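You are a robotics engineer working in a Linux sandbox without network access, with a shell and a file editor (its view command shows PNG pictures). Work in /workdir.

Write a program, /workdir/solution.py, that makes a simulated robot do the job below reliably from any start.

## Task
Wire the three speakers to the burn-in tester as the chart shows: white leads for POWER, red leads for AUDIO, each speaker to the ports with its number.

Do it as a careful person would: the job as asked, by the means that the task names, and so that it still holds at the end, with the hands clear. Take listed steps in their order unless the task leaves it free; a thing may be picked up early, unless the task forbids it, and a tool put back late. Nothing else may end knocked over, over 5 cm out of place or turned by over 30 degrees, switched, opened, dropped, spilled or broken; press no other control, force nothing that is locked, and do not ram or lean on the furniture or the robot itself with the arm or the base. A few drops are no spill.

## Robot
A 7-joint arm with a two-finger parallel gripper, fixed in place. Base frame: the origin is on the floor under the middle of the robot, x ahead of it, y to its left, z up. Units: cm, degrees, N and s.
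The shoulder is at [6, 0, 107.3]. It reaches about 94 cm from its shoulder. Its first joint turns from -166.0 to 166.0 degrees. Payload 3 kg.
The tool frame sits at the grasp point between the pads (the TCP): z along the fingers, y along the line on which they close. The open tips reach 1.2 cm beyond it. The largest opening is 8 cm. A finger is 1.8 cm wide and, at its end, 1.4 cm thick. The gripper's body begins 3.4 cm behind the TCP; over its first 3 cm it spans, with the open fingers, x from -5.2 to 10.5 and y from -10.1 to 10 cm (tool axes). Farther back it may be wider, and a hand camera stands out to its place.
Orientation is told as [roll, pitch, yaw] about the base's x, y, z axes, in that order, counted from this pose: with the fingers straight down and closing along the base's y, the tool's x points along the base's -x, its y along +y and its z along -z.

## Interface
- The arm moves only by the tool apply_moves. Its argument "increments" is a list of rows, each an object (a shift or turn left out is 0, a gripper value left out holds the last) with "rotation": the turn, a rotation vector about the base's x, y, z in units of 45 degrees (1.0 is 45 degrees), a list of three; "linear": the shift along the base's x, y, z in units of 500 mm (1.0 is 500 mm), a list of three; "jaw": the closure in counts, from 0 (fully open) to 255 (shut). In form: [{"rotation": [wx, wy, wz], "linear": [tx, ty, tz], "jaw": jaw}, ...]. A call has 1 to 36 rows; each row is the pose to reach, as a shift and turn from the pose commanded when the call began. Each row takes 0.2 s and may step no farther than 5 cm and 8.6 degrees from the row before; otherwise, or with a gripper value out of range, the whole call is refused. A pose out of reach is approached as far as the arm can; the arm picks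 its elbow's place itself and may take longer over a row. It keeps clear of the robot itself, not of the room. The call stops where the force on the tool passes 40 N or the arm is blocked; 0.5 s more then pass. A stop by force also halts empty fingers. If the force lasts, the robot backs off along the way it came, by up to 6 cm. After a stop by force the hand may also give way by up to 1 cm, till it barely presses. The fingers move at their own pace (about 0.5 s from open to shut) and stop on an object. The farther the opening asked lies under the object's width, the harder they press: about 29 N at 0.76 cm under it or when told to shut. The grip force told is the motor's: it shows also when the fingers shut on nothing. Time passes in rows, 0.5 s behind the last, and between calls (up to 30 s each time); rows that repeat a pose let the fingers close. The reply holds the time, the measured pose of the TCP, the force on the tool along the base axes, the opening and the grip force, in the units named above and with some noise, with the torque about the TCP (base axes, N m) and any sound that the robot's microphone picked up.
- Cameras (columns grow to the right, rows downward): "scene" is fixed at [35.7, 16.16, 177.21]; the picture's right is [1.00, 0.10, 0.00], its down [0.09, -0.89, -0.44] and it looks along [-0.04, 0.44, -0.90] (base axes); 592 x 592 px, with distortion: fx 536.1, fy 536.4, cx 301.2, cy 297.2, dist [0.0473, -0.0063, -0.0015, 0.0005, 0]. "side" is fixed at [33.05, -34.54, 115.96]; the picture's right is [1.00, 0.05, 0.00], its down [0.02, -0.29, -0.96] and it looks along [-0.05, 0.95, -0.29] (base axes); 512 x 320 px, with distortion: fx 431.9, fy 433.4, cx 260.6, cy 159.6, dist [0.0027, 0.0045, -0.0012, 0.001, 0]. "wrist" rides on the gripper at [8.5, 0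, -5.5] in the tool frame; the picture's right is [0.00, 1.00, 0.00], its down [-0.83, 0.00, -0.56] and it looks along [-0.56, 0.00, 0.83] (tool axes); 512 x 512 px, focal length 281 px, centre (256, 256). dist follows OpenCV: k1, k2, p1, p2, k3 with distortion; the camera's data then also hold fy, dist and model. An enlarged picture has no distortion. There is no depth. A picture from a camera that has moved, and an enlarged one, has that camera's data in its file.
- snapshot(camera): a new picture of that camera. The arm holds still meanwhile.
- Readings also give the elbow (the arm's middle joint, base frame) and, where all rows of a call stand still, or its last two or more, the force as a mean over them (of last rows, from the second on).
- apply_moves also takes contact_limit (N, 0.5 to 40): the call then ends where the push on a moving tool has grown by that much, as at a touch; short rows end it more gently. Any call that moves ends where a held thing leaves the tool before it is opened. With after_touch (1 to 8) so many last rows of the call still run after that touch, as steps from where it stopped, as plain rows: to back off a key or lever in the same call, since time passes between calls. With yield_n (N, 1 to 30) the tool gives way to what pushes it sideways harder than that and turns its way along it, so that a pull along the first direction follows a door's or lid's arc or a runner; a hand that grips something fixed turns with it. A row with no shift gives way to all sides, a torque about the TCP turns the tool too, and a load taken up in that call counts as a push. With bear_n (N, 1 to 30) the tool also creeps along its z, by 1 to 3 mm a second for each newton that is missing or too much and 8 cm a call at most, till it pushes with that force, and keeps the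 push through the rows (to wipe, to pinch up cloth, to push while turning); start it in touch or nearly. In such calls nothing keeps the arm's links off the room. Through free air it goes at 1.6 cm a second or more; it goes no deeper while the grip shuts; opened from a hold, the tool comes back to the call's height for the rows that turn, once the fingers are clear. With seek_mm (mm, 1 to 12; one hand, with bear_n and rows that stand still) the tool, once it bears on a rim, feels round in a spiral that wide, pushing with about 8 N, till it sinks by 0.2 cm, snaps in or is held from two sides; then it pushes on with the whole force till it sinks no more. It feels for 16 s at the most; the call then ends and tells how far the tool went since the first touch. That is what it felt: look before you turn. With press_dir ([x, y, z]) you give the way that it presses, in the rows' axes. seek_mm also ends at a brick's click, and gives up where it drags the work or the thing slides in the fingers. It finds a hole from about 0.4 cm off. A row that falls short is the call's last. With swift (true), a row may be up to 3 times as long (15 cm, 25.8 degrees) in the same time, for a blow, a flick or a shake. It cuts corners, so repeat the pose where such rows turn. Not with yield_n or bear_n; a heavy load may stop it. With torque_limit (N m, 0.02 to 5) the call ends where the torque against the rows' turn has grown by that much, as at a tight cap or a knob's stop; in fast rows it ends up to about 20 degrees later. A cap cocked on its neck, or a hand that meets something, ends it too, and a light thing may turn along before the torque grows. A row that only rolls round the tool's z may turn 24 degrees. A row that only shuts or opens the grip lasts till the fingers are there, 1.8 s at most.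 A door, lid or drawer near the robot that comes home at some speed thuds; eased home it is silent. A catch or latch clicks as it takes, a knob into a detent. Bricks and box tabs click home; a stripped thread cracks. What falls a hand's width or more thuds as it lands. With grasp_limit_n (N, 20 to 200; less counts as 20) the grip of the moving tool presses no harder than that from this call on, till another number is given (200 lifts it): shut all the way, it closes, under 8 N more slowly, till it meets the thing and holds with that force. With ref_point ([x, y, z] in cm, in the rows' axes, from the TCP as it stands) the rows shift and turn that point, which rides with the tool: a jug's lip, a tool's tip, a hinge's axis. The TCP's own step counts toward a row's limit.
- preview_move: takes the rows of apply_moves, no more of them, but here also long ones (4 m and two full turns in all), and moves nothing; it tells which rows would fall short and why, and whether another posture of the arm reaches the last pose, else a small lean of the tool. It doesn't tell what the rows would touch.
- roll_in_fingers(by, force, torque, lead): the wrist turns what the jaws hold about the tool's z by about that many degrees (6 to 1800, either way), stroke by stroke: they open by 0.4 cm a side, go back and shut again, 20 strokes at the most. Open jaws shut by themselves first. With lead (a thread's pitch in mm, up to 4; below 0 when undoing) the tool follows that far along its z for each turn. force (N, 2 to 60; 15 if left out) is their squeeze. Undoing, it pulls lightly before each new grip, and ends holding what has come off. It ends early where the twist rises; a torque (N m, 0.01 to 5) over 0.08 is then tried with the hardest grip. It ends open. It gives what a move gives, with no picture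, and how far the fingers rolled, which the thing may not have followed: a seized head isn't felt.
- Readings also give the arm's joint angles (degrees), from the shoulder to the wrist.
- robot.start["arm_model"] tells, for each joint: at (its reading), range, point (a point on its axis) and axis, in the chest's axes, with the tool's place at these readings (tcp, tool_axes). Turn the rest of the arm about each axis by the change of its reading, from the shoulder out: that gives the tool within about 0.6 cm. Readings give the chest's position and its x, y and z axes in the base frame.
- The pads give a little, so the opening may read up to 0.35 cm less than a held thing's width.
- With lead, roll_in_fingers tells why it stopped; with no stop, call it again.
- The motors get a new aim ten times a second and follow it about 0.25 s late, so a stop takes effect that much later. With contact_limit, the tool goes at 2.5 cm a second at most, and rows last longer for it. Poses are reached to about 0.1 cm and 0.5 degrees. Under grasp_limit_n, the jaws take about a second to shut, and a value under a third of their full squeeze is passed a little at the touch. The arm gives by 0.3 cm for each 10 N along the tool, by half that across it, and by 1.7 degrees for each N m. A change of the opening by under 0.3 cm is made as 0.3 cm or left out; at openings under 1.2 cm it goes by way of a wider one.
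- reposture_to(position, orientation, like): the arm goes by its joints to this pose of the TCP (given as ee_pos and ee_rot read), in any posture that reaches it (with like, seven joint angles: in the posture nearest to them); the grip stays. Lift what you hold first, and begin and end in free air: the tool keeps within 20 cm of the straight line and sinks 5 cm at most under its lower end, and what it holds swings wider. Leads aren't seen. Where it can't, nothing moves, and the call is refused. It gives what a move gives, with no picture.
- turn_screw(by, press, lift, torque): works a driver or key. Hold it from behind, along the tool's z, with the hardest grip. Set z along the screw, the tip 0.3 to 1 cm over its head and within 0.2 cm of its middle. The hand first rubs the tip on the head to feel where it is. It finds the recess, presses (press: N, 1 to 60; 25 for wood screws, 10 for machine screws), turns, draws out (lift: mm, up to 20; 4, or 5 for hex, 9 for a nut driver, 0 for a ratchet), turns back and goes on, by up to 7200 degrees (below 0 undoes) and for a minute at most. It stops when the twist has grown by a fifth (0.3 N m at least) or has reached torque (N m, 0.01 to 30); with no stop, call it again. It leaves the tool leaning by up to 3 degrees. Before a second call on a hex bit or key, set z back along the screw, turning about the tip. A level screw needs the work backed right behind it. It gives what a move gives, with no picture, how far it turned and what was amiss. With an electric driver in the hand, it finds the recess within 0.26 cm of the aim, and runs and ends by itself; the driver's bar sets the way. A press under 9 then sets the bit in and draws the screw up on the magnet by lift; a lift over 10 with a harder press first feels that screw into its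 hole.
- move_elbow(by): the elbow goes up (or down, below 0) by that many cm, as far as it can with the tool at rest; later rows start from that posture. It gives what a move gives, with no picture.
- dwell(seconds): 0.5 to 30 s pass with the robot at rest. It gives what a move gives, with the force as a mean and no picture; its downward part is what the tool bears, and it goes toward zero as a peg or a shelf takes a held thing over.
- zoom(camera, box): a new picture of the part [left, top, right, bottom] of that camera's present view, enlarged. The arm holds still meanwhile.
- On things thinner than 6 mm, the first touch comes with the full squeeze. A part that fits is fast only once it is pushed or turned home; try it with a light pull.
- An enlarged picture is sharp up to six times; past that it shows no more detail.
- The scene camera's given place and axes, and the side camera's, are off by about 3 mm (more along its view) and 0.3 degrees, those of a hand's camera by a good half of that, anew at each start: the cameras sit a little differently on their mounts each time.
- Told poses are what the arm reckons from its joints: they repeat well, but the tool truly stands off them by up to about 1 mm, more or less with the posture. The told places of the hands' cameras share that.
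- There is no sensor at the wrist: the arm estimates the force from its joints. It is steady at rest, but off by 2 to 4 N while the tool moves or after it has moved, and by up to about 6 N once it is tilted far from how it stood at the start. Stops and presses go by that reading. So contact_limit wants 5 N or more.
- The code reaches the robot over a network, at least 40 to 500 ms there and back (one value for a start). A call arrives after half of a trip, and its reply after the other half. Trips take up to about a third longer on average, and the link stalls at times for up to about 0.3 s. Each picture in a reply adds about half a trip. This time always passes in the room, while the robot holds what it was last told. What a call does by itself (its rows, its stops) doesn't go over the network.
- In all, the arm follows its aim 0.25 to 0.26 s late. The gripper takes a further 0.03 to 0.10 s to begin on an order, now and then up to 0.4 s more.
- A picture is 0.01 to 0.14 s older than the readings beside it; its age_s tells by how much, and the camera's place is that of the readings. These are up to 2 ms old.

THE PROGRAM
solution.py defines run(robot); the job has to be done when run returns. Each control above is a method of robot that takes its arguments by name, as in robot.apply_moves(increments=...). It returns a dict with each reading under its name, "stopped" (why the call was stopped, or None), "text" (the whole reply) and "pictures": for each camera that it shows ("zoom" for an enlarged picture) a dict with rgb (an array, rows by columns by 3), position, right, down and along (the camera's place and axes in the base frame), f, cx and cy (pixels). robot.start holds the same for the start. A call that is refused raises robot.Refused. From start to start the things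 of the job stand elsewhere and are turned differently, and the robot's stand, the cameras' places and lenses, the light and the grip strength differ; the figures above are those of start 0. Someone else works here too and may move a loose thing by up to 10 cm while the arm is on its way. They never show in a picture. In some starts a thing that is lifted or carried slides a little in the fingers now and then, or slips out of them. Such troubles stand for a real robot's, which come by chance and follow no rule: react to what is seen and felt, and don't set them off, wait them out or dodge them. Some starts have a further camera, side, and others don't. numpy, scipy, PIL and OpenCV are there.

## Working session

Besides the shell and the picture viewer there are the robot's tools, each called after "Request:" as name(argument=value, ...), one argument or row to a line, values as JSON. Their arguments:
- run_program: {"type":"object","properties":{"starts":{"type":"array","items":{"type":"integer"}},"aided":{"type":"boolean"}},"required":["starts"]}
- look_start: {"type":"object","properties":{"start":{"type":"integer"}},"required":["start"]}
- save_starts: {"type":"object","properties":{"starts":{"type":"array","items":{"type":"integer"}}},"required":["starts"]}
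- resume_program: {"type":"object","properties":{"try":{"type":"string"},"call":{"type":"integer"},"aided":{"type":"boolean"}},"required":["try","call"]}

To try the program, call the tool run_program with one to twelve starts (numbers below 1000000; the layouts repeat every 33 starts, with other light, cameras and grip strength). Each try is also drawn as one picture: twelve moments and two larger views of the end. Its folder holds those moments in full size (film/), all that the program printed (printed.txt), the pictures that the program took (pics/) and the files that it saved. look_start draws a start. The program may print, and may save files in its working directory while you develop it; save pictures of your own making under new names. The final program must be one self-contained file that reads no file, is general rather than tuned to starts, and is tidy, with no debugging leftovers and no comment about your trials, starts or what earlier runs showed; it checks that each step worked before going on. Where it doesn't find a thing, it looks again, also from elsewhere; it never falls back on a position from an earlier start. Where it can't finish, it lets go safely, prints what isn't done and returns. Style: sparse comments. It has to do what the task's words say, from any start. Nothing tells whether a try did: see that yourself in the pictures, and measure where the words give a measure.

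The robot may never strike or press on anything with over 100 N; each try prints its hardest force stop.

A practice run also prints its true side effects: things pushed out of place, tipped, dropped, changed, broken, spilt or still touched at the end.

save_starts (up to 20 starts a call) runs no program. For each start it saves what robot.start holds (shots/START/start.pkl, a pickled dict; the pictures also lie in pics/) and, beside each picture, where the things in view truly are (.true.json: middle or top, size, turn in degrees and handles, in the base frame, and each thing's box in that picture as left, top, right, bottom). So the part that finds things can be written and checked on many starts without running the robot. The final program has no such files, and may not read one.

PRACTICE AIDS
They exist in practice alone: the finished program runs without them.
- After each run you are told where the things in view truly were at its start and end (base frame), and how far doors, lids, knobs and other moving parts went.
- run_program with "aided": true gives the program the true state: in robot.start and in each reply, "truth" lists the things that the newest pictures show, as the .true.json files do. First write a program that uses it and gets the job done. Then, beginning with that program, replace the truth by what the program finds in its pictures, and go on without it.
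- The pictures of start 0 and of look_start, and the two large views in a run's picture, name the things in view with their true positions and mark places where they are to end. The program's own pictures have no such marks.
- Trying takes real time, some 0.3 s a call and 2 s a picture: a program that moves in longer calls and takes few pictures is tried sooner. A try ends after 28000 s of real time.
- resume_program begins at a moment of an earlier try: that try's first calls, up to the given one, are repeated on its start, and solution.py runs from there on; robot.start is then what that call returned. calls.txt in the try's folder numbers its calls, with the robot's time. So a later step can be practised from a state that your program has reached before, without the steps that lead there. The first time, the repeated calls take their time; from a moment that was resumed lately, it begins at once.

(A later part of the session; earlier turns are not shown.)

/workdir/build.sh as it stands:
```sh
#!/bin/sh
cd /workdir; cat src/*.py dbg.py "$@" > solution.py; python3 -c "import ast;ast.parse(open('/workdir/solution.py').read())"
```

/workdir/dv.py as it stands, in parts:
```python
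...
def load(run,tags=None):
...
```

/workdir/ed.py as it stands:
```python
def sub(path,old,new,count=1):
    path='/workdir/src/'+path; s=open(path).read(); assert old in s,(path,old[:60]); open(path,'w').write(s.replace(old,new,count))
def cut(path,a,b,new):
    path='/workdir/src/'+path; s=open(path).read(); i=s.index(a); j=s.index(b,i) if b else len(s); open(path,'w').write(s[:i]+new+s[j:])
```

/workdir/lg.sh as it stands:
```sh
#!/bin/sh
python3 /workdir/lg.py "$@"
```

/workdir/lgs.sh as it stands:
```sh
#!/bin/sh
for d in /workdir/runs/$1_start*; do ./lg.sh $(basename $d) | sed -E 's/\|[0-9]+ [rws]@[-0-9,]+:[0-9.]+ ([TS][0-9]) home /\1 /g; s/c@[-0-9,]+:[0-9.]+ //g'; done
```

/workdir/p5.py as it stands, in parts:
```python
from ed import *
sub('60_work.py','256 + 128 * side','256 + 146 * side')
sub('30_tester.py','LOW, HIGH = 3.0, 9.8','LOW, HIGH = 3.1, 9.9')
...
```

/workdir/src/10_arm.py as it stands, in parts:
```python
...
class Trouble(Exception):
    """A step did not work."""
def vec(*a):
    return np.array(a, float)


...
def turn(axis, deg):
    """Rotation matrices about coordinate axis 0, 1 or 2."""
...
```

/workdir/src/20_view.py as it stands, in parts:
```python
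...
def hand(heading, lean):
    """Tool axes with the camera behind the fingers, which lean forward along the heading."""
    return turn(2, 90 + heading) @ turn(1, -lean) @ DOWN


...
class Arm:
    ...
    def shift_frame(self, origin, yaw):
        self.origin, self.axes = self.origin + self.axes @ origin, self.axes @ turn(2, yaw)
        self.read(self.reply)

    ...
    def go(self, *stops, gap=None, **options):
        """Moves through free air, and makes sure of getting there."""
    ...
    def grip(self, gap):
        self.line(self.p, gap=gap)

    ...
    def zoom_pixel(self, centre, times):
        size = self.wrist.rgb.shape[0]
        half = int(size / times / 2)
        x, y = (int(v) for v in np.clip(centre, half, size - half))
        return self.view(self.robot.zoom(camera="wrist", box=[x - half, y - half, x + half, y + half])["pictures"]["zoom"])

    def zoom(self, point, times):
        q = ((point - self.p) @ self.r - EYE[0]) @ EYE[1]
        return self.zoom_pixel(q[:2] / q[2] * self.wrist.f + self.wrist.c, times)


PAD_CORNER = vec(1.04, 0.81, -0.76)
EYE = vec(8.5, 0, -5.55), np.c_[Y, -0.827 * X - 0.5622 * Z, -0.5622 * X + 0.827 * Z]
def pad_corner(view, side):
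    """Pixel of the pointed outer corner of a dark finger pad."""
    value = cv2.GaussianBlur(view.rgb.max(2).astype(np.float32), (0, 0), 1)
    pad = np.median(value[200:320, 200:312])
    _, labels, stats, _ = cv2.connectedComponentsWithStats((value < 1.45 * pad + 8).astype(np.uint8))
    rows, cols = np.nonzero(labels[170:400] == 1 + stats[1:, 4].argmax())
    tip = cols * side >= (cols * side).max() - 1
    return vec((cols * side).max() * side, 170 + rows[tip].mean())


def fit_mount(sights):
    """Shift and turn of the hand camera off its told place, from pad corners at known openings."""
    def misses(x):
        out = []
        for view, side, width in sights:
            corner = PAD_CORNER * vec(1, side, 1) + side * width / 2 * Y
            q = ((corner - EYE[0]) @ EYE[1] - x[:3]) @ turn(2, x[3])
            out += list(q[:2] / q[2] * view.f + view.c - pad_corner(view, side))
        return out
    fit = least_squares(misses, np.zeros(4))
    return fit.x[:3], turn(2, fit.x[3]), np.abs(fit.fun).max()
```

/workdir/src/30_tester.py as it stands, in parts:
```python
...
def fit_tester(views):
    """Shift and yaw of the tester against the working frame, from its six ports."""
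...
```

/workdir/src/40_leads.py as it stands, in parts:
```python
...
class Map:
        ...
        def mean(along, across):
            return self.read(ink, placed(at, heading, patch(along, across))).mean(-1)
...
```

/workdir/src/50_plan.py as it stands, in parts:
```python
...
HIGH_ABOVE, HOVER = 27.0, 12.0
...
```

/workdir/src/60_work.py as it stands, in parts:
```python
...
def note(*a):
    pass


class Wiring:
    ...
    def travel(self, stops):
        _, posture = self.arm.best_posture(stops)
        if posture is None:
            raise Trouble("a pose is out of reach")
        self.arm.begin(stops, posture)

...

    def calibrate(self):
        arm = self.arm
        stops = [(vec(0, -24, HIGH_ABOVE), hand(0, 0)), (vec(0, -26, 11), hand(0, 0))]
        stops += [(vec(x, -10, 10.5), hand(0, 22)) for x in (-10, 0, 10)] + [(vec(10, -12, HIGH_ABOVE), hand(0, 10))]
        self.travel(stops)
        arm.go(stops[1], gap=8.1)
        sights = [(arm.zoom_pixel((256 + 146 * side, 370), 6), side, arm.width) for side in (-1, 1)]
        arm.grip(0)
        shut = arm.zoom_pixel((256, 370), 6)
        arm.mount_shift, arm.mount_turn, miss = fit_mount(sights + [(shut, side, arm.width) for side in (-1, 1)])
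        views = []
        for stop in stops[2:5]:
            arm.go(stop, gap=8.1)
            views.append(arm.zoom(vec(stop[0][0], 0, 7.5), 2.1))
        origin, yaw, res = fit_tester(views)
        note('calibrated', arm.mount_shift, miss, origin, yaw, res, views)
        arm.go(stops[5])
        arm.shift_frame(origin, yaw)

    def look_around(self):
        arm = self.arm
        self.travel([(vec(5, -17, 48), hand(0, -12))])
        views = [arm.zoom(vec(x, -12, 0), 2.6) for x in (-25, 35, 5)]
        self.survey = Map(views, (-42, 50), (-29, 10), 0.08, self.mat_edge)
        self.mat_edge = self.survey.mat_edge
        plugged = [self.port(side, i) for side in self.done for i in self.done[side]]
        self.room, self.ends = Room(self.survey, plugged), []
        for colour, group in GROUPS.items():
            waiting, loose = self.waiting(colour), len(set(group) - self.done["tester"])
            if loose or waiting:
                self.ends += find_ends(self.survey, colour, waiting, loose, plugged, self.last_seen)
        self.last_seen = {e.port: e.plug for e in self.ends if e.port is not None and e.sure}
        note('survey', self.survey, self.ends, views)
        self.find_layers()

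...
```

```bash
cd /workdir; PYTHONPATH=. python3 - <<'E'
from ed import *
cut('20_view.py','    pad = np.median(value[200:320, 200:312])','def fit_mount','''    level = np.percentile(value, 10)
    for _ in range(2):
        _, labels, stats, _ = cv2.connectedComponentsWithStats((value < 1.45 * level + 8).astype(np.uint8))
        pad = labels == 1 + stats[1:, 4].argmax()
        level = np.percentile(value[pad], 65)
    rows, cols = np.nonzero(pad[150:400])
    if not len(rows):
        return np.zeros(2)
    tip = cols * side >= (cols * side).max() - 1
    return vec((cols * side).max() * side, 150 + rows[tip].mean())


''')
cut('20_view.py','def fit_mount',None,'''def fit_mount(sights):
    """Shift and turn of the hand camera off its told place, from pad corners at known openings; and the worst miss."""
    seen = [pad_corner(view, side) for view, side, _ in sights]

    def misses(x):
        out = []
        for (view, side, width), pixel in zip(sights, seen):
            corner = PAD_CORNER * vec(1, side, 1) + side * width / 2 * Y
            q = ((corner - EYE[0]) @ EYE[1] - x[:3]) @ turn(2, x[3])
            out += list(q[:2] / q[2] * view.f + view.c - pixel)
        return out
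    fit = least_squares(misses, np.zeros(4))
    return fit.x[:3], turn(2, fit.x[3]), np.abs(fit.fun).max()
''')
cut('60_work.py','    def calibrate(self):','    def look_around','''    def calibrate_camera(self):
        """Finds how the hand camera sits from the finger pads, against a new background if they do not show well."""
        arm = self.arm
        for y, z in ((-26, 11), (-22, 14), (-18, 17), (-22, 22)):
            arm.go((vec(0, y, z), hand(0, 0)), gap=8.1)
            sights = [(arm.zoom_pixel((256 + 146 * side, 370), 5), side, arm.width) for side in (-1, 1)]
            arm.grip(0)
            shut = arm.zoom_pixel((256, 370), 5)
            shift, turned, miss = fit_mount(sights + [(shut, side, arm.width) for side in (-1, 1)])
            note('mount', shift, miss)
            if miss < 10:
                arm.mount_shift, arm.mount_turn = shift, turned
                return
        raise Trouble("the finger pads do not show in the hand camera")

    def calibrate(self):
        """Sets the working frame exactly on the tester's ports."""
        arm = self.arm
        looks = [(vec(x, -10, 10.5), hand(0, 22)) for x in (-10, 0, 10)]
        away = vec(10, -12, HIGH_ABOVE), hand(0, 10)
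        self.travel([(vec(0, -24, HIGH_ABOVE), hand(0, 0)), (vec(0, -26, 11), hand(0, 0)), *looks, away])
        self.calibrate_camera()
        views = []
        for p, r in looks:
            arm.go((p, r), gap=8.1)
            views.append(arm.zoom(vec(p[0], 0, 7.5), 2.1))
        arm.go(away)
        origin, yaw, res = fit_tester(views)
        note('calibrated', arm.mount_shift, origin, yaw, res, views)
        arm.shift_frame(origin, yaw)

''')
E
./build.sh; ./lgs.sh 033 | cut -c1-900
```

```text
033_start132 |0 SH(c16 l0>30,-17/-90) T5 T0 |3 SH(c12 l0>32,-11/-68) T4 |5 SH(c11 l0>0,-17/105) T3 |7 SH(c6 l0>-18,-19/90) T1 T2 |10 s@-20,-23:1.15 retry retry S2 home S4 S3 S5 S0 S1 
033_start133 |0 SH(c2 l0>5,-19/90) T0 T1 T2 T5 T4 T3 S2 S4 S0 S1 S5 S3 
033_start135 |0 !plug is no longer |1 !plug is no longer |2 !plug is no longer |3 !plug is no longer |4 !plug is no longer |5 SH(c12 l0>-20,-17/105) |6 !plug is no longer |7 !plug is no longer |8 !plug is no longer |9 !plug is no longer |10 !plug is no longer |11 !plug is no longer |12 !plug is no longer |13 !plug is no longer |14 SH(c2 l4>30,-19/-90) !fingers came down on |15 SH(c2 l4>5,-19/90) |16 SH(c2 l6>30,-19/-90) |17 SH(c2 l4>30,-19/-90) !fingers came down on |18 SH(c2 l4>-15,-19/90) |19 !plug is no longer |20 !plug is no longer |21 !plug is no longer |22 SH(c2 l4>-15,-19/90) |23 SH(c3 l7>-15,-19/90) !fingers came down on |24 SH(c4 l0>-15,-19/90) |25 SH(c5 l4>-15,-19/90) |26 SH(c4 l10>-15,-19/90) !fingers came down on |27 SH(c5 l4>30,-19/-90) !fingers came down on |28 SH(c5 l4>-20,-15/105) |29 SH(c5 l14>-15,-19/90) |30 rake !arm did not get |31 SH(c2 l0>-12,-19/90) !fingers came d
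033_start136 T0 T1 T2 |3 SH(c7 l8>18,-17/90) T5 |5 SH(c5 l0>0,-13/90) T4 T3 S2 S0 |10 s@-25,-20:1.18 !arm did not get S1 S3 S5 S4 
033_start137 |0 SH(c11 l5>-12,-15/105) T0 |2 SH(c1 l0>30,-9/-90) T5 T1 T2 T4 T3 S2 S3 S5 S4 S0 S1 
033_start146 T5 T0 T1 T4 |4 w@-26,-12:1.49 retry T2 home T3 S2 S3 S5 S4 S0 |11 s@-28,-17:1.15 retry retry S1 home 
033_start149 |0 SH(c1 l0>28,-15/-90) |1 SH(c2 l0>30,-11/-90) |2 r@29,-11:0.91 regrip T5 home |3 SH(c1 l0>-20,-17/90) T0 T1 T4 T2 T3 S2 S4 S5 S0 S1 S3 
033_start150 |0 rake !arm did not get |1 SH(c12 l5>2,-17/90) !fingers missed the lead |2 SH(c12 l0>2,-17/105) T5 T0 T4 T1 |7 w@-32,-22:1.51 !arm did not get |8 w@-8,-24:1.16 !fingers did not close T3 |10 !arm did not get |11 !arm did not get |12 SH(c3 l4>0,-19/-105) T2 |14 s@-20,-21:1.16 retry retry S2 home S3 S4 S0 S1 S5 
033_start154 |0 SH(c12 l4>2,-19/90) T5 T0 T4 T3 T1 |6 SH(c9 l4>-8,-19/90) T2 S4 S3 S5 |11 SH(c2 l0>-30,-14/68) S0 S1 S2 
033_start155 |0 SH(c2 l0>5,-17/90) T0 T1 |3 SH(c4 l5>5,-17/90) T5 T4 |6 r@25,-10:0.84 !arm did not get T3 T2 |9 SH(c7 l4>15,-19/-40) S2 S4 S3 S1 S0 S5 
033_start156 |0 SH(c2 l0>30,-11/-75) |1 SH(c3 l0>8,-19/105) T0 T5 T1 T4 |6 SH(c7 l0>30,-11/-75) T3 |8 SH(c13 l5>-5,-19/105) T2 S2 |11 SH(c5 l0>-2,-19/-40) S0 S5 S4 S3 S1 
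033_start158 |0 SH(c4 l0>2,-15/90) T5 T0 T1 T4 T3 |6 SH(c9 l0>-8,-17/90) T2 S3 S5 S4 |11 SH(c2 l0>-29,-11/54) S0 |13 SH(c2 l0>-26,-19/96) S2 S1 
```

```bash
cd /workdir; grep -h -B3 "did not get" runs/033_start150/log.txt runs/033_start155/log.txt runs/033_start136/log.txt | cut -c1-260; for s in 150 155 136; do tail -12 runs/033_start$s/printed.txt | cut -c1-300; done
```

```text
10 t19 job red [22.04 -8.82] -85 5 0.00 inf 3.00 0
11 t19 job red [ 37.04 -23.1 ] -92 5 0.00 2.60 6.00 0
12 t19 rake [-4.99 -3.31] 1.13
13 t37 trouble the arm did not get where it was sent stopped in row 2: the force on the tool changed by as much as was asked; the commanded pose now lies on the row's line, as far along as the tool got
--
157 t288 job red [  2.19 -17.17] 104 3 0.00 1.20 0 9.0
158 t296 close (array([-0.18, -0.06]), 0)
159 t303 gripped wide [-32.15 -21.76   1.49] 1.51
160 t304 trouble the arm did not get where it was sent stopped in row 7: the held thing left the tool; the commanded pose is now the measured one
--
194 t378 pushed red tester 3 home
195 t384 survey w@[ -7. -24.]:30 s0@[-33. -14.]:30 s1@[-27. -18.]:30 s@[-36. -21.]:30 r5@[30. -7.]:30 r3@[ 21. -22.]:30 r4@[ 29. -18.]:30
196 t384 job wide [ -7.32 -23.71] -96 2 0.00 25.70 0 0
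197 t393 trouble the arm did not get where it was sent None
198 t400 survey w@[ -7. -24.]:30 s0@[-33. -14.]:30 s1@[-27. -18.]:30 s@[-36. -21.]:30 r5@[30. -7.]:30 r3@[ 21. -22.]:30 r4@[ 29. -18.]:30
199 t400 job wide [ -7.39 -23.7 ] -96 2 0.00 26.20 0 0
200 t409 trouble the arm did not get where it was sent None
--
150 t271 job red [ 26.04 -10.16] -93 3 0.00 5.70 0 6.0
151 t280 close (array([ 0.41, -0.13]), 1)
152 t288 gripped red [ 25.19 -10.21   1.6 ] 0.84
153 t293 trouble the arm did not get where it was sent None
--
218 t433 job red [ 33.51 -14.55] -77 5 0.03 4.50 3.30 3.0
219 t440 close (array([-0.11,  0.06]), 1)
220 t447 gripped slim [-25.47 -19.76   1.5 ] 1.18
221 t449 trouble the arm did not get where it was sent stopped in row 6: the held thing left the tool; the commanded pose is now the measured one
DONE 12
DONE 12
DONE 12
```

```bash
cd /workdir; cat > t19.py <<'E'
from dv import *
for run in sys.argv[1:]:
    L=load(run,['trouble'])
    for e in L: print(run,e['n'],e['a'],'p',e['p'],'q',e['q'].round(), 'w',e['width'])
E
python3 t19.py 033_start150 033_start155 033_start136; python3 - <<'E'
import pickle,glob
s=pickle.load(open(sorted(glob.glob('/workdir/shots/*/start.pkl'))[0],'rb')); print(s['arm_model']['range'])
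E
```

```text
033_start150 13 ['the arm did not get where it was sent', "stopped in row 2: the force on the tool changed by as much as was asked; the commanded pose now lies on the row's line, as far along as the tool got"] p [-5.   -6.35  1.56] q [  84.   44.  -14.  109.  107.   18. -116.] w 0.0
033_start150 26 ['the fingers missed the lead', None] p [-3.04 -6.93  1.9 ] q [ 67.  41.  -2. 116.   3.   8.   0.] w 0.0
033_start150 160 ['the arm did not get where it was sent', 'stopped in row 7: the held thing left the tool; the commanded pose is now the measured one'] p [-31.81 -21.7   22.99] q [  82.  -11.    1.  149.   45.   49. -119.] w 0.0
033_start150 169 ['the fingers did not close on the plug', None] p [ -7.91 -23.66   1.51] q [-57. -44. 131. 145. -11.   2. 100.] w 1.16
033_start150 197 ['the arm did not get where it was sent', None] p [ -8.34 -23.54  17.75] q [-65.  -0. 133. 146. -54.  38. 119.] w 2.57
033_start150 200 ['the arm did not get where it was sent', None] p [ -8.42 -23.53  18.4 ] q [-64.   1. 132. 146. -55.  39. 119.] w 2.57
033_start155 153 ['the arm did not get where it was sent', None] p [ 17.34 -13.39  22.65] q [ 28.  -1.  21. 153.  10.  -7.  -8.] w 0.84
033_start136 221 ['the arm did not get where it was sent', 'stopped in row 6: the held thing left the tool; the commanded pose is now the measured one'] p [-19.21 -17.69   8.79] q [ 71.  33.  14. 121. -12.   8.  -5.] w 0.0
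[[-164.0, 164.0], [-99.0, 99.0], [-164.0, 164.0], [6.0, 174.0], [-164.0, 164.0], [-33.0, 179.0], [-209.0, 119.0]]
```

Request:
run_program(
  starts=[135,167,172,174,176,180,185,192,194,196,197,179],
)

```text
start 135: the program ran to its end; ended at 650 s after 438 calls; force stops 0; side effects: none; picture: runs/034_start135/film.png
truly, at the start (base frame, cm): white power lead middle [51.7, 37.9, 74.2]; wide white plug middle [51.6, 53.1, 74.4], turned 0.0 degrees; slim white plug middle [51.8, 22.9, 74.4], turned -180.0 degrees; red audio lead middle [55.5, -1.8, 74.2]; red plug middle [55.6, 13.6, 74.5], turned -1.0 degrees; red plug middle [55.3, -17.2, 74.5], turned 179.0 degrees; white power lead middle [68.7, 36.2, 74.4]; wide white plug middle [65.4, 50.9, 74.4], turned 11.0 degrees; slim white plug middle [71.6, 21.4, 74.4], turned -171.0 degrees; red audio lead middle [59.8, 10.8, 74.2]; red plug middle [59.2, 26.2, 74.5], turned 2.0 degrees; red plug middle [60.2, -4.6, 74.5], turned -178.0 degrees; white power lead middle [70.0, 30.0, 74.2]; wide white plug middle [73.1, 44.8, 74.4], turned -12.0 degrees; slim white plug middle [67.0, 15.3, 74.4], turned 168.0 degrees; red audio lead middle [61.9, -2.2, 74.2]
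truly, at the end (base frame, cm): white power lead middle [65.3, 25.5, 79.4]; wide white plug middle [73.1, 27.5, 77.0], turned -90.0 degrees; slim white plug middle [73.0, 20.9, 83.8], turned -90.0 degrees; red audio lead middle [65.5, 15.6, 80.0]; red plug middle [73.3, 10.5, 77.0], turned -90.0 degrees; red plug middle [73.4, 17.1, 83.8], turned -90.0 degrees; white power lead middle [66.9, 14.4, 78.8]; wide white plug middle [73.1, 22.8, 77.0], turned -88.0 degrees; slim white plug middle [73.0, 9.7, 83.8], turned -90.0 degrees; red audio lead middle [66.4, 23.2, 78.7]; red plug middle [73.3, 28.3, 83.8], turned -90.0 degrees; red plug middle [73.3, 15.1, 77.0], turned -90.0 degrees; white power lead middle [65.5, 30.3, 79.1]; wide white plug middle [73.1, 32.1, 77.0], turned -89.0 degrees; slim white plug middle [72.9, 32.1, 83.8], turned -91.0 degrees; red audio lead middle [64.9, 5.6, 79.8]
DONE 12

start 167: the program ran to its end; ended at 1069 s after 691 calls; force stops 1, the hardest at 54 N; side effects: none; picture: runs/034_start167/film.png
truly, at the start (base frame, cm): white power lead middle [12.7, 54.7, 74.2]; wide white plug middle [2.4, 65.8, 74.4], turned 43.0 degrees; slim white plug middle [22.9, 43.7, 74.4], turned -137.0 degrees; red audio lead middle [48.8, 31.7, 74.9]; red plug middle [45.2, 46.0, 74.6], turned -4.0 degrees; red plug middle [58.9, 20.8, 74.5], turned -125.0 degrees; white power lead middle [14.0, 59.4, 74.2]; wide white plug middle [3.9, 70.6, 74.4], turned 42.0 degrees; slim white plug middle [24.0, 48.2, 74.4], turned -138.0 degrees; red audio lead middle [38.0, 31.7, 74.3]; red plug middle [29.1, 44.2, 74.5], turned 34.0 degrees; red plug middle [47.0, 19.2, 74.5], turned -145.0 degrees; white power lead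 middle [26.6, 64.3, 74.2]; wide white plug middle [15.4, 74.5, 74.4], turned 48.0 degrees; slim white plug middle [37.7, 54.2, 74.4], turned -132.0 degrees; red audio lead middle [35.2, 46.4, 74.3]
truly, at the end (base frame, cm): white power lead middle [37.0, 50.7, 79.0]; wide white plug middle [35.5, 60.8, 77.0], turned -45.0 degrees; slim white plug middle [44.8, 51.4, 83.8], turned -44.0 degrees; red audio lead middle [35.6, 50.5, 78.5]; red plug middle [39.7, 56.8, 83.8], turned 135.0 degrees; red plug middle [44.4, 52.2, 77.0], turned 134.0 degrees; white power lead middle [25.5, 60.2, 79.6]; wide white plug middle [29.1, 67.2, 77.0], turned -41.0 degrees; slim white plug middle [28.8, 67.2, 83.8], turned -45.0 degrees; red audio lead middle [45.6, 42.8, 82.1]; red plug middle [47.7, 49.0, 77.0], turned -45.0 degrees; red plug middle [47.6, 48.9, 83.9], turned -44.0 degrees; white power lead middle [28.5, 57.3, 79.0]; wide white plug middle [32.3, 64.1, 77.0], turned -44.0 degrees; slim white plug middle [36.8, 59.3, 83.8], turned -46.0 degrees; red audio lead middle [31.9, 54.4, 80.2]
DONE 12

start 172: the program ran to its end; ended at 623 s after 468 calls; force stops 0; side effects: none; picture: runs/034_start172/film.png
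truly, at the start (base frame, cm): white power lead middle [64.8, 28.3, 74.5]; wide white plug middle [56.3, 39.4, 74.4], turned 56.0 degrees; slim white plug middle [65.5, 14.1, 74.4], turned 170.0 degrees; red audio lead middle [53.4, 5.7, 74.2]; red plug middle [53.2, 21.1, 74.5], turned 1.0 degrees; red plug middle [53.5, -9.7, 74.5], turned -179.0 degrees; white power lead middle [68.8, 41.5, 74.4]; wide white plug middle [66.5, 56.4, 74.4], turned 8.0 degrees; slim white plug middle [70.5, 26.6, 74.4], turned -177.0 degrees; red audio lead middle [59.5, 13.2, 74.2]; red plug middle [59.1, 28.6, 74.5], turned 1.0 degrees; red plug middle [59.7, -2.2, 74.5], turned -179.0 degrees; white power lead middle [68.9, 43.3, 74.2]; wide white plug middle [72.2, 58.1, 74.4], turned -11.0 degrees; slim white plug middle [65.6, 28.6, 74.4], turned 171.0 degrees; red audio lead middle [62.0, 1.7, 74.2]
truly, at the end (base frame, cm): white power lead middle [65.0, 37.1, 79.2]; wide white plug middle [73.1, 37.1, 77.0], turned -89.0 degrees; slim white plug middle [73.0, 37.1, 83.8], turned -90.0 degrees; red audio lead middle [67.2, 29.0, 79.0]; red plug middle [73.3, 20.1, 77.0], turned -90.0 degrees; red plug middle [73.4, 33.3, 83.8], turned -90.0 degrees; white power lead middle [65.3, 28.0, 79.1]; wide white plug middle [73.1, 32.5, 77.0], turned -90.0 degrees; slim white plug middle [72.9, 25.9, 83.8], turned -90.0 degrees; red audio lead middle [64.9, 10.7, 79.6]; red plug middle [73.4, 10.9, 77.0], turned -90.0 degrees; red plug middle [73.3, 10.9, 83.8], turned -90.0 degrees; white power lead middle [67.3, 19.2, 78.4]; wide white plug middle [73.0, 27.9, 77.1], turned -88.0 degrees; slim white plug middle [73.0, 14.7, 83.8], turned -90.0 degrees; red audio lead middle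 [65.5, 20.6, 79.3]
DONE 12

start 174: the program ran to its end; ended at 735 s after 558 calls; force stops 0; side effects: none; picture: runs/034_start174/film.png
truly, at the start (base frame, cm): white power lead middle [8.9, 58.6, 74.2]; wide white plug middle [-0.9, 70.1, 74.4], turned 40.0 degrees; slim white plug middle [18.5, 47.1, 74.4], turned -140.0 degrees; red audio lead middle [42.8, 35.1, 74.3]; red plug middle [29.2, 42.2, 74.5], turned 64.0 degrees; red plug middle [55.9, 26.9, 74.5], turned -124.0 degrees; white power lead middle [6.7, 66.4, 74.2]; wide white plug middle [-3.3, 77.8, 74.4], turned 41.0 degrees; slim white plug middle [16.6, 55.1, 74.4], turned -139.0 degrees; red audio lead middle [38.0, 55.4, 74.2]; red plug middle [27.1, 66.4, 74.5], turned 45.0 degrees; red plug middle [48.8, 44.4, 74.5], turned -135.0 degrees; white power lead middle [20.7, 70.0, 74.2]; wide white plug middle [11.9, 82.3, 74.4], turned 35.0 degrees; slim white plug middle [29.4, 57.7, 74.4], turned -145.0 degrees; red audio lead middle [37.2, 40.5, 74.8]
truly, at the end (base frame, cm): white power lead middle [23.2, 62.3, 79.6]; wide white plug middle [25.2, 71.2, 77.0], turned -45.0 degrees; slim white plug middle [29.7, 66.4, 83.8], turned -45.0 degrees; red audio lead middle [23.4, 63.6, 78.3]; red plug middle [34.1, 62.5, 77.0], turned -45.0 degrees; red plug middle [24.7, 71.8, 83.8], turned -45.0 degrees; white power lead middle [16.2, 68.7, 79.2]; wide white plug middle [21.9, 74.4, 77.0], turned -44.0 degrees; slim white plug middle [21.8, 74.3, 83.8], turned -45.0 degrees; red audio lead middle [35.0, 49.7, 79.4]; red plug middle [40.6, 56.0, 83.8], turned -45.0 degrees; red plug middle [40.5, 56.0, 77.0], turned -45.0 degrees; white power lead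 middle [30.1, 57.5, 78.6]; wide white plug middle [28.4, 67.9, 77.0], turned -43.0 degrees; slim white plug middle [37.7, 58.5, 83.8], turned -45.0 degrees; red audio lead middle [28.3, 57.2, 79.6]
DONE 12

start 176: the program ran to its end; ended at 1019 s after 758 calls; force stops 1, the hardest at 40 N; side effects: none; picture: runs/034_start176/film.png
truly, at the start (base frame, cm): white power lead middle [37.2, 45.0, 74.2]; wide white plug middle [38.4, 60.1, 74.4], turned -5.0 degrees; slim white plug middle [36.0, 30.0, 74.4], turned 175.0 degrees; red audio lead middle [51.3, 18.0, 74.2]; red plug middle [51.6, 33.4, 74.5], turned -1.0 degrees; red plug middle [50.9, 2.6, 74.5], turned 179.0 degrees; white power lead middle [42.3, 44.2, 74.2]; wide white plug middle [42.1, 59.3, 74.4], turned 1.0 degrees; slim white plug middle [42.4, 29.1, 74.4], turned -179.0 degrees; red audio lead middle [43.6, 6.2, 74.2]; red plug middle [43.4, 21.6, 74.5], turned 1.0 degrees; red plug middle [43.9, -9.2, 74.5], turned -179.0 degrees; white power lead middle [54.6, 29.5, 74.2]; wide white plug middle [56.4, 44.6, 74.4], turned -6.0 degrees; slim white plug middle [52.9, 14.6, 74.4], turned 173.0 degrees; red audio lead middle [55.6, 15.3, 74.2]
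truly, at the end (base frame, cm): white power lead middle [50.8, 27.7, 78.3]; wide white plug middle [58.1, 32.5, 77.0], turned -90.0 degrees; slim white plug middle [57.9, 25.7, 83.8], turned -85.0 degrees; red audio lead middle [50.8, 20.8, 79.1]; red plug middle [58.4, 22.1, 83.8], turned -87.0 degrees; red plug middle [58.3, 15.5, 77.0], turned 89.0 degrees; white power lead middle [50.0, 36.9, 79.1]; wide white plug middle [58.0, 37.0, 77.0], turned -86.0 degrees; slim white plug middle [58.0, 37.2, 83.8], turned -91.0 degrees; red audio lead middle [52.1, 28.9, 79.0]; red plug middle [58.3, 20.1, 77.0], turned -90.0 degrees; red plug middle [58.4, 33.3, 83.8], turned -90.0 degrees; white power lead middle [50.8, 21.8, 79.7]; wide white plug middle [58.1, 27.9, 77.0], turned -89.0 degrees; slim white plug middle [58.0, 14.7, 83.8], turned -90.0 degrees; red audio lead middle [49.8, 10.6, 79.8]
DONE 12

start 180: the program ran to its end; ended at 580 s after 460 calls; force stops 0; side effects: none; picture: runs/034_start180/film.png
truly, at the start (base frame, cm): white power lead middle [2.0, 57.7, 74.2]; wide white plug middle [-9.7, 67.3, 74.4], turned 51.0 degrees; slim white plug middle [13.6, 48.1, 74.4], turned -129.0 degrees; red audio lead middle [30.8, 47.3, 74.2]; red plug middle [19.9, 58.2, 74.5], turned 45.0 degrees; red plug middle [41.6, 36.4, 74.5], turned -135.0 degrees; white power lead middle [6.5, 60.0, 74.2]; wide white plug middle [-3.9, 71.0, 74.4], turned 44.0 degrees; slim white plug middle [16.9, 49.1, 74.4], turned -136.0 degrees; red audio lead middle [34.8, 31.2, 74.2]; red plug middle [25.3, 43.3, 74.5], turned 38.0 degrees; red plug middle [44.3, 19.1, 74.5], turned -142.0 degrees; white power lead middle [10.4, 65.8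, 74.2]; wide white plug middle [1.0, 77.6, 74.4], turned 38.0 degrees; slim white plug middle [19.7, 54.0, 74.4], turned -142.0 degrees; red audio lead middle [38.3, 51.3, 74.2]
truly, at the end (base frame, cm): white power lead middle [30.2, 50.4, 78.7]; wide white plug middle [28.4, 60.8, 77.0], turned -43.0 degrees; slim white plug middle [37.7, 51.3, 83.8], turned -43.0 degrees; red audio lead middle [28.1, 50.7, 79.3]; red plug middle [32.6, 56.8, 83.8], turned -45.0 degrees; red plug middle [37.3, 52.2, 77.0], turned 133.0 degrees; white power lead middle [16.1, 61.7, 79.2]; wide white plug middle [21.9, 67.3, 76.9], turned -44.0 degrees; slim white plug middle [21.8, 67.3, 83.8], turned -45.0 degrees; red audio lead middle [23.5, 56.0, 78.5]; red plug middle [34.1, 55.5, 77.0], turned -45.0 degrees; red plug middle [24.7, 64.8, 83.8], turned -46.0 degrees; white power lead middle [23.0, 55.3, 79.6]; wide white plug middle [25.2, 64.1, 77.0], turned -44.0 degrees; slim white plug middle [29.7, 59.4, 83.8], turned -46.0 degrees; red audio lead middle [35.2, 42.5, 79.6]
DONE 12

start 185: the program ran to its end; ended at 664 s after 476 calls; force stops 0; side effects: none; picture: runs/034_start185/film.png
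truly, at the start (base frame, cm): white power lead middle [5.6, 51.6, 74.2]; wide white plug middle [-5.2, 62.2, 74.4], turned 45.0 degrees; slim white plug middle [16.3, 41.0, 74.4], turned -135.0 degrees; red audio lead middle [37.6, 28.8, 74.2]; red plug middle [24.5, 36.9, 74.5], turned 58.0 degrees; red plug middle [50.7, 20.6, 74.5], turned -122.0 degrees; white power lead middle [22.8, 60.7, 74.4]; wide white plug middle [13.8, 72.9, 74.7], turned 38.0 degrees; slim white plug middle [31.6, 48.6, 74.4], turned -144.0 degrees; red audio lead middle [35.1, 53.4, 74.4]; red plug middle [25.0, 65.1, 74.5], turned 41.0 degrees; red plug middle [46.3, 42.9, 74.5], turned -132.0 degrees; white power lead middle [17.4, 67.3, 74.2]; wide white plug middle [9.9, 80.5, 74.4], turned 30.0 degrees; slim white plug middle [24.9, 54.3, 74.4], turned -148.0 degrees; red audio lead middle [34.6, 41.4, 74.2]
truly, at the end (base frame, cm): white power lead middle [30.1, 50.5, 78.7]; wide white plug middle [28.5, 60.8, 77.0], turned -44.0 degrees; slim white plug middle [37.7, 51.4, 83.8], turned -45.0 degrees; red audio lead middle [28.2, 50.3, 79.7]; red plug middle [37.4, 52.2, 77.0], turned -45.0 degrees; red plug middle [32.7, 56.8, 83.8], turned -45.0 degrees; white power lead middle [16.1, 61.7, 79.1]; wide white plug middle [21.9, 67.3, 77.0], turned -44.0 degrees; slim white plug middle [21.8, 67.2, 83.8], turned -44.0 degrees; red audio lead middle [34.7, 42.9, 79.5]; red plug middle [40.7, 49.0, 83.8], turned -45.0 degrees; red plug middle [40.6, 48.9, 77.0], turned -45.0 degrees; white power lead middle [23.1, 55.2, 79.6]; wide white plug middle [25.2, 64.1, 77.0], turned -44.0 degrees; slim white plug middle [29.8, 59.3, 83.8], turned -45.0 degrees; red audio lead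 middle [23.5, 56.0, 78.5]
DONE 12

start 192: the program ran to its end; ended at 629 s after 423 calls; force stops 0; side effects: none; picture: runs/034_start192/film.png
truly, at the start (base frame, cm): white power lead middle [65.5, 33.0, 74.2]; wide white plug middle [63.3, 48.0, 74.4], turned 8.0 degrees; slim white plug middle [67.6, 18.2, 74.4], turned -172.0 degrees; red audio lead middle [54.6, 5.7, 74.2]; red plug middle [54.5, 21.1, 74.5], turned 1.0 degrees; red plug middle [54.8, -9.7, 74.5], turned -179.0 degrees; white power lead middle [50.9, 33.0, 74.2]; wide white plug middle [50.6, 48.1, 74.4], turned 1.0 degrees; slim white plug middle [51.1, 17.9, 74.4], turned -179.0 degrees; red audio lead middle [58.2, 6.6, 74.2]; red plug middle [57.6, 22.0, 74.5], turned 2.0 degrees; red plug middle [58.7, -8.8, 74.5], turned -178.0 degrees; white power lead middle [66.4, 44.5, 74.2]; wide white plug middle [66.0, 59.6, 74.4], turned 2.0 degrees; slim white plug middle [66.8, 29.5, 74.4], turned -178.0 degrees; red audio lead middle [62.5, 9.9, 74.2]
truly, at the end (base frame, cm): white power lead middle [65.6, 34.6, 79.4]; wide white plug middle [73.1, 37.1, 77.0], turned -88.0 degrees; slim white plug middle [72.9, 37.1, 83.8], turned -89.0 degrees; red audio lead middle [65.5, 20.7, 79.7]; red plug middle [73.4, 15.5, 77.0], turned -90.0 degrees; red plug middle [73.3, 22.1, 83.8], turned -90.0 degrees; white power lead middle [65.6, 30.2, 79.1]; wide white plug middle [73.1, 32.4, 77.0], turned -87.0 degrees; slim white plug middle [72.9, 26.0, 83.8], turned -90.0 degrees; red audio lead middle [64.8, 10.7, 79.8]; red plug middle [73.3, 10.9, 77.0], turned -90.0 degrees; red plug middle [73.4, 10.9, 83.8], turned -90.0 degrees; white power lead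 middle [66.9, 19.3, 78.6]; wide white plug middle [73.0, 27.9, 77.0], turned -88.0 degrees; slim white plug middle [73.0, 14.7, 83.8], turned -90.0 degrees; red audio lead middle [67.0, 28.9, 79.0]
DONE 12

start 194: the program ran to its end; ended at 1575 s after 1214 calls; force stops 1, the hardest at 40 N; side effects: none; picture: runs/034_start194/film.png
truly, at the start (base frame, cm): white power lead middle [13.5, 60.4, 74.2]; wide white plug middle [3.7, 71.9, 74.4], turned 40.0 degrees; slim white plug middle [23.2, 48.9, 74.4], turned -140.0 degrees; red audio lead middle [40.5, 35.2, 74.2]; red plug middle [30.0, 46.5, 74.5], turned 43.0 degrees; red plug middle [51.0, 23.9, 74.5], turned -137.0 degrees; white power lead middle [18.1, 62.5, 74.2]; wide white plug middle [7.4, 73.2, 74.4], turned 45.0 degrees; slim white plug middle [28.7, 51.9, 74.4], turned -135.0 degrees; red audio lead middle [42.6, 46.2, 74.5]; red plug middle [35.4, 59.8, 74.5], turned 26.0 degrees; red plug middle [51.0, 33.2, 74.5], turned -146.0 degrees; white power lead middle [33.9, 67.4, 74.2]; wide white plug middle [26.4, 80.6, 74.4], turned 27.0 degrees; slim white plug middle [42.6, 55.2, 74.4], turned -141.0 degrees; red audio lead middle [48.3, 40.0, 74.3]
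truly, at the end (base frame, cm): white power lead middle [40.7, 53.9, 78.7]; wide white plug middle [39.1, 64.3, 77.0], turned -42.0 degrees; slim white plug middle [48.3, 54.9, 83.9], turned -45.0 degrees; red audio lead middle [34.5, 58.4, 78.8]; red plug middle [35.4, 68.3, 83.8], turned -45.0 degrees; red plug middle [44.7, 59.0, 77.0], turned -45.0 degrees; white power lead middle [26.7, 57.7, 75.5]; wide white plug middle [32.6, 70.7, 77.0], turned -41.0 degrees; slim white plug middle [30.2, 45.6, 74.9], turned 163.0 degrees; red audio lead middle [45.3, 46.4, 79.8]; red plug middle [51.2, 52.5, 83.8], turned -45.0 degrees; red plug middle [51.2, 52.5, 77.0], turned -45.0 degrees; white power lead middle [24.3, 59.6, 75.7]; wide white plug middle [35.7, 67.7, 77.0], turned 133.0 degrees; slim white plug middle [13.6, 62.5, 74.7], turned -152.0 degrees; red audio lead middle [38.7, 54.3, 79.5]
DONE 10

start 196: the program ran to its end; ended at 900 s after 629 calls; force stops 1, the hardest at 40 N; side effects: none; picture: runs/034_start196/film.png
truly, at the start (base frame, cm): white power lead middle [40.8, 48.5, 74.2]; wide white plug middle [40.5, 63.6, 74.4], turned 1.0 degrees; slim white plug middle [41.1, 33.5, 74.4], turned -179.0 degrees; red audio lead middle [48.3, 1.7, 74.2]; red plug middle [46.0, 17.0, 74.5], turned 8.0 degrees; red plug middle [50.5, -13.5, 74.5], turned -172.0 degrees; white power lead middle [45.8, 47.7, 74.2]; wide white plug middle [45.9, 62.8, 74.4], turned 0.0 degrees; slim white plug middle [45.7, 32.6, 74.4], turned 180.0 degrees; red audio lead middle [53.0, 18.0, 74.2]; red plug middle [55.7, 33.2, 74.5], turned -10.0 degrees; red plug middle [50.4, 2.8, 74.5], turned 170.0 degrees; white power lead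 middle [60.4, 38.0, 74.2]; wide white plug middle [64.2, 52.6, 74.4], turned -15.0 degrees; slim white plug middle [56.5, 23.5, 74.4], turned 165.0 degrees; red audio lead middle [64.9, 2.8, 74.2]
truly, at the end (base frame, cm): white power lead middle [55.3, 33.0, 79.1]; wide white plug middle [63.1, 37.5, 76.9], turned -89.0 degrees; slim white plug middle [63.0, 30.9, 83.8], turned -90.0 degrees; red audio lead middle [55.5, 25.7, 79.7]; red plug middle [63.3, 20.5, 77.0], turned -90.0 degrees; red plug middle [63.3, 27.1, 83.8], turned -91.0 degrees; white power lead middle [56.8, 24.4, 78.6]; wide white plug middle [63.1, 32.8, 77.0], turned -88.0 degrees; slim white plug middle [62.9, 19.7, 83.8], turned -90.0 degrees; red audio lead middle [56.8, 33.6, 78.9]; red plug middle [63.3, 38.3, 83.8], turned -88.0 degrees; red plug middle [63.4, 25.1, 77.0], turned -94.0 degrees; white power lead middle [55.1, 42.0, 79.1]; wide white plug middle [63.1, 42.0, 77.0], turned -88.0 degrees; slim white plug middle [63.0, 42.1, 83.9], turned -90.0 degrees; red audio lead middle [54.9, 15.4, 79.7]
DONE 12

start 197: the program ran to its end; ended at 595 s after 448 calls; force stops 0; side effects: none; picture: runs/034_start197/film.png
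truly, at the start (base frame, cm): white power lead middle [36.5, 46.0, 74.2]; wide white plug middle [35.7, 61.1, 74.4], turned 3.0 degrees; slim white plug middle [37.2, 31.0, 74.4], turned -177.0 degrees; red audio lead middle [39.8, 6.3, 74.2]; red plug middle [38.4, 21.6, 74.5], turned 5.0 degrees; red plug middle [41.1, -9.1, 74.5], turned -175.0 degrees; white power lead middle [41.4, 47.3, 74.2]; wide white plug middle [41.9, 62.4, 74.4], turned -2.0 degrees; slim white plug middle [40.8, 32.3, 74.4], turned 178.0 degrees; red audio lead middle [43.4, 15.4, 74.2]; red plug middle [44.0, 30.8, 74.5], turned -2.0 degrees; red plug middle [42.7, 0.0, 74.5], turned 178.0 degrees; white power lead middle [53.5, 48.7, 74.2]; wide white plug middle [59.3, 62.7, 74.4], turned -23.0 degrees; slim white plug middle [47.7, 34.8, 74.4], turned 157.0 degrees; red audio lead middle [49.1, 8.0, 74.2]
truly, at the end (base frame, cm): white power lead middle [50.5, 33.6, 78.3]; wide white plug middle [58.1, 37.5, 76.9], turned -88.0 degrees; slim white plug middle [58.0, 31.0, 83.8], turned -90.0 degrees; red audio lead middle [50.8, 31.4, 79.6]; red plug middle [58.4, 25.1, 77.0], turned -90.0 degrees; red plug middle [58.3, 38.3, 83.8], turned -90.0 degrees; white power lead middle [50.0, 42.1, 79.1]; wide white plug middle [58.1, 42.1, 76.9], turned -88.0 degrees; slim white plug middle [58.0, 42.1, 83.8], turned -90.0 degrees; red audio lead middle [50.5, 25.6, 79.9]; red plug middle [58.4, 20.5, 77.0], turned -90.0 degrees; red plug middle [58.4, 27.1, 83.8], turned -90.0 degrees; white power lead middle [51.9, 24.4, 78.8]; wide white plug middle [58.1, 32.9, 76.9], turned -88.0 degrees; slim white plug middle [58.0, 19.7, 83.8], turned -90.0 degrees; red audio lead middle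 [50.0, 15.4, 79.4]
DONE 12

start 179: the program ran to its end; ended at 1584 s after 983 calls; force stops 3, the hardest at 40 N; side effects: none; picture: runs/034_start179/film.png
truly, at the start (base frame, cm): white power lead middle [65.0, 35.8, 74.2]; wide white plug middle [62.7, 50.8, 74.4], turned 9.0 degrees; slim white plug middle [66.9, 20.9, 74.4], turned -173.0 degrees; red audio lead middle [53.2, 6.3, 74.2]; red plug middle [54.1, 21.7, 74.5], turned -3.0 degrees; red plug middle [52.3, -9.1, 74.5], turned 177.0 degrees; white power lead middle [50.9, 33.9, 74.2]; wide white plug middle [50.8, 49.1, 74.4], turned 0.0 degrees; slim white plug middle [50.9, 18.9, 74.4], turned -180.0 degrees; red audio lead middle [58.6, 1.9, 74.2]; red plug middle [58.1, 17.3, 74.5], turned 2.0 degrees; red plug middle [59.1, -13.5, 74.5], turned -178.0 degrees; white power lead middle [65.8, 42.3, 74.2]; wide white plug middle [62.6, 57.1, 74.4], turned 13.0 degrees; slim white plug middle [68.8, 27.6, 74.4], turned -168.0 degrees; red audio lead middle [60.6, 11.9, 74.2]
truly, at the end (base frame, cm): white power lead middle [67.2, 19.3, 77.9]; wide white plug middle [73.1, 27.8, 77.0], turned -88.0 degrees; slim white plug middle [73.0, 14.7, 83.7], turned -90.0 degrees; red audio lead middle [65.5, 20.7, 80.0]; red plug middle [73.4, 15.5, 77.0], turned -90.0 degrees; red plug middle [73.3, 22.1, 83.8], turned -90.0 degrees; white power lead middle [65.7, 36.8, 77.5]; wide white plug middle [73.1, 37.1, 77.0], turned -88.0 degrees; slim white plug middle [72.9, 36.8, 83.6], turned -80.0 degrees; red audio lead middle [67.1, 29.0, 79.0]; red plug middle [73.3, 20.1, 77.0], turned -90.0 degrees; red plug middle [73.3, 33.3, 83.8], turned -90.0 degrees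; white power lead middle [59.9, 36.3, 75.8]; wide white plug middle [73.0, 32.4, 77.0], turned -87.0 degrees; slim white plug middle [53.9, 47.8, 74.6], turned -22.0 degrees; red audio lead middle [64.9, 10.5, 79.7]
DONE 11
```

```bash
cd /workdir; ./lgs.sh 034 | fold -w 250; grep -h "mount\|calibrated" runs/034_*/log.txt | cut -c1-100
```

```text
034_start135 |0 SH(c12 l0>-20,-15/105) T0 T1 T5 T4 T3 T2 S2 S3 S4 S5 S0 S1 
034_start167 T0 |1 SH(c5 l0>-10,-17/105) |2 w@-9,-17:1.51 retry T1 home T2 T5 |5 !plug is no longer |6 SH(c16 l8>5,-19/90) !fingers came down on |7 SH(c13 l0>30,-19/-90) T4 |9 r@20,-13:0.83 !arm did not get T3 S2 S0 S1 S4 |15 SH(c4 l6>17,-19/-68) S3 
|17 SH(c41 l8>30,-17/-82) !fingers missed the lead |18 SH(c42 l5>28,-19/-82) !arm did not get |19 SH(c12 l10>32,-15/-82) |20 SH(c13 l0>2,-19/40) S5 
034_start172 T5 T0 |2 SH(c3 l0>0,-17/105) T4 T3 T1 |6 SH(c12 l4>-8,-19/90) T2 S3 S2 S5 S4 S0 S1 
034_start174 |0 SH(c2 l0>30,-9/-75) T5 |2 SH(c5 l0>-20,-13/90) !fingers came down on |3 SH(c8 l6>2,-19/105) |4 !fingers came down on T0 T1 |7 !fingers came down on |8 !fingers came down on |9 SH(c2 l4>0,-19/105) T2 T4 |12 SH(c8 l0>2,-19/105) T3 S0 S1
 S2 S5 S4 S3 
034_start176 |0 SH(c4 l0>-20,-13/90) |1 SH(c5 l0>30,-11/-75) T5 T0 |4 SH(c7 l0>30,-9/-90) T4 T1 |7 r@4,-15:0.87 regrip T3 home |8 SH(c17 l8>-5,-19/90) T2 S0 S3 |12 SH(c2 l0>-22,-19/96) |13 SH(c4 l0>-26,-15/96) |14 SH(c1 l0>-26,-15/96) |15 SH(c2 l4>-2
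4,-17/96) |16 refused SH(c1 l0>-24,-17/96) |17 SH(c2 l4>-24,-17/96) |18 SH(c3 l7>-24,-17/96) |19 SH(c5 l0>29,-11/-54) S5 |21 SH(c9 l4>4,-15/-40) S1 S2 S4 
034_start179 T5 |1 w@-32,-12:1.49 !arm did not get T4 T0 T3 |5 SH(c10 l0>-18,-19/105) |6 w@-29,-22:1.49 retry T1 home |7 SH(c3 l6>-5,-19/90) T2 S3 S5 S4 S0 |13 s@-26,-17:0.73 !plug does not lie |14 SH(c0 l0tw-60>-27,-15/82) |15 s@-21,-20:1.16 retry r
etry S2 home |16 s@-27,-15:0.73 !plug does not lie |17 SH(c1 l0tw60>-21,-17/54) !arm did not get |18 s@-24,-23:0.73 !plug does not lie |19 SH(c0 l0tw-60>-25,-20/96) !fingers missed the lead |20 s@-24,-23:0.73 !plug does not lie |21 SH(c1 l0tw60>-21,-
17/54) |22 SH(c1 l4>-25,-20/96) |23 s@-24,-20:0.73 !plug does not lie |24 SH(c0 l0tw-60>-25,-20/96) |25 SH(c3 l8>-26,-19/96) |26 s@-26,-17:0.73 !plug does not lie |27 SH(c1 l0tw60>-21,-17/54) |28 SH(c4 l4>-25,-20/96) |29 SH(c3 l8>-25,-17/82) |30 s@-2
4,-16:0.73 !plug does not lie |31 SH(c0 l0tw-60>-23,-17/68) |32 SH(c4 l4>-25,-17/82) |33 SH(c5 l10>-27,-15/82) |34 SH(c4 l4>-27,-15/82) |35 SH(c4 l10>-27,-15/82) |36 s@-26,-14:0.73 !plug does not lie |37 SH(c1 l0tw60>-21,-17/54) |38 SH(c6 l8>-25,-17/
82) |39 SH(c4 l4>-25,-17/82) |40 SH(c9 l0>-25,-17/82) !plug does not lie |41 SH(c0 l0tw-60>-25,-17/82) |42 SH(c10 l12>-27,-11/68) |43 SH(c7 l10>-27,-15/82) |44 SH(c6 l0>-25,-14/68) !plug does not lie |45 SH(c1 l0tw60>-21,-17/54) |46 SH(c7 l4>-25,-20/
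96) |47 SH(c6 l0>-23,-19/82) !plug does not lie 
034_start180 |0 SH(c8 l4>30,-13/-90) T5 T0 |3 SH(c5 l0>28,-11/-90) T4 T1 T2 T3 S2 S1 S0 S5 S4 S3 
034_start185 |0 SH(c2 l0>28,-13/-90) |1 SH(c14 l0>-20,-19/90) T0 T1 T2 T5 |6 r@11,-21:0.84 put back !plug has shifted in T4 T3 S2 S1 S0 S4 S5 S3 
034_start192 T5 T0 T1 T4 T3 T2 S3 S2 S5 S4 S0 S1 
034_start194 |0 SH(c13 l4>-18,-13/90) |1 !plug is no longer T0 |3 SH(c5 l6>-10,-17/105) T1 T2 T5 T4 T3 |9 SH(c8 l0>-0,-19/-68) !plug does not lie |10 SH(c2 l0tw-60>-0,-19/-68) |11 SH(c4 l0>-0,-19/-68) !plug does not lie |12 SH(c3 l0tw60>5,-19/-96) S3
 S4 S5 |16 s@2,-15:0.70 !plug does not lie |17 SH(c3 l0tw-60>-0,-19/-68) |18 SH(c7 l0>-0,-19/-68) !plug does not lie |19 SH(c4 l0tw60>2,-19/-82) |20 s@3,-20:0.70 !plug does not lie |21 SH(c1 l0tw-60>-0,-19/-68) |22 SH(c7 l4>-0,-17/-54) |23 SH(c6 l0>-
0,-17/-54) !plug does not lie |24 SH(c2 l0tw60>-2,-19/-40) |25 SH(c7 l0>-0,-19/-68) !plug does not lie |26 SH(c1 l0tw-60>-0,-19/-68) |27 SH(c9 l4>-19,-19/82) |28 SH(c3 l0>-21,-17/82) !arm did not get |29 SH(c4 l4>-21,-17/82) |30 SH(c4 l6>-21,-17/82) 
|31 SH(c5 l0>-21,-17/82) |32 SH(c7 l6>-21,-17/82) |33 SH(c6 l0>-21,-17/82) !plug does not lie |34 SH(c1 l0tw60>-17,-17/54) !arm did not get |35 SH(c8 l4>-19,-19/82) S2 |37 SH(c3 l4>-20,-19/40) |38 SH(c0 l0>-26,-19/68) |39 SH(c0 l0>-26,-19/68) |40 SH(
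c2 l6>-25,-17/82) |41 SH(c3 l7>-23,-17/68) |42 SH(c3 l7>-21,-17/54) |43 SH(c3 l4>3,-19/-40) !arm did not get |44 SH(c2 l0>-0,-19/-68) !plug does not lie |45 SH(c1 l0tw-60>-0,-19/-68) |46 s@2,-23:0.74 !plug does not lie |47 SH(c3 l0tw60>2,-19/-82) 
034_start196 |0 SH(c3 l0>-12,-15/90) T0 T1 |3 SH(c7 l0>2,-17/120) T5 T4 |6 SH(c7 l0>-5,-17/105) T2 |8 SH(c9 l4>31,-8/-54) |9 SH(c7 l0>31,-8/-54) |10 SH(c9 l4>31,-8/-54) |11 SH(c10 l0>31,-8/-54) |12 SH(c12 l4>31,-8/-54) |13 SH(c13 l0>31,-8/-54) |14 SH
(c14 l0>0,-17/105) T3 S3 S1 |18 s@-20,-21:1.15 retry retry S2 home S4 S5 |21 s@-33,-15:1.15 retry retry S0 home 
034_start197 T0 T1 |2 SH(c5 l0>30,-9/-90) T5 T4 T3 T2 S2 S1 |9 s@-33,-13:1.14 retry retry S0 home S5 S4 S3 
1 t8 mount [ 0.27  0.08 -0.49] 5.29
2 t17 calibrated [ 0.27  0.08 -0.49] [-0.31 -0.16  0.84] 0.07 0.15
1 t8 mount [ 0.16 -0.17 -0.27] 4.61
2 t18 calibrated [ 0.16 -0.17 -0.27] [-0.25 -0.22  0.51] -0.03 0.23
1 t7 mount [-0.04  0.09  0.04] 4.48
2 t14 calibrated [-0.04  0.09  0.04] [0.02 0.21 0.44] 0.16 0.27
1 t8 mount [-0.03 -0.03 -0.11] 3.89
2 t15 calibrated [-0.03 -0.03 -0.11] [-0.03 -0.08  0.43] 0.26 0.19
1 t8 mount [-0.07 -0.06  0.01] 3.45
2 t15 calibrated [-0.07 -0.06  0.01] [0.11 0.06 0.5 ] 0.24 0.23
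1 t9 mount [-0.04  0.19 -0.1 ] 4.25
2 t17 calibrated [-0.04  0.19 -0.1 ] [0.14 0.07 0.58] 0.06 0.22
1 t10 mount [-0.13  0.11 -0.24] 4.08
2 t17 calibrated [-0.13  0.11 -0.24] [ 0.24 -0.    0.62] -0.30 0.32
1 t10 mount [0.18 0.17 0.39] 3.80
2 t18 calibrated [0.18 0.17 0.39] [-0.13  0.43  0.19] 0.09 0.09
1 t9 mount [0.21 0.08 0.03] 5.59
2 t18 calibrated [0.21 0.08 0.03] [-0.16  0.1   0.5 ] -0.46 0.11
1 t8 mount [-0.11 -0.   -0.09] 3.25
2 t15 calibrated [-0.11 -0.   -0.09] [ 0.04 -0.03  0.49] 0.06 0.29
1 t7 mount [ 0.14  0.04 -0.3 ] 5.54
2 t14 calibrated [ 0.14  0.04 -0.3 ] [-0.31 -0.2   0.64] -0.08 0.17
1 t11 mount [-0.19  0.08 -0.11] 7.00
2 t18 calibrated [-0.19  0.08 -0.11] [0.16 0.03 0.55] 0.04 0.28
```

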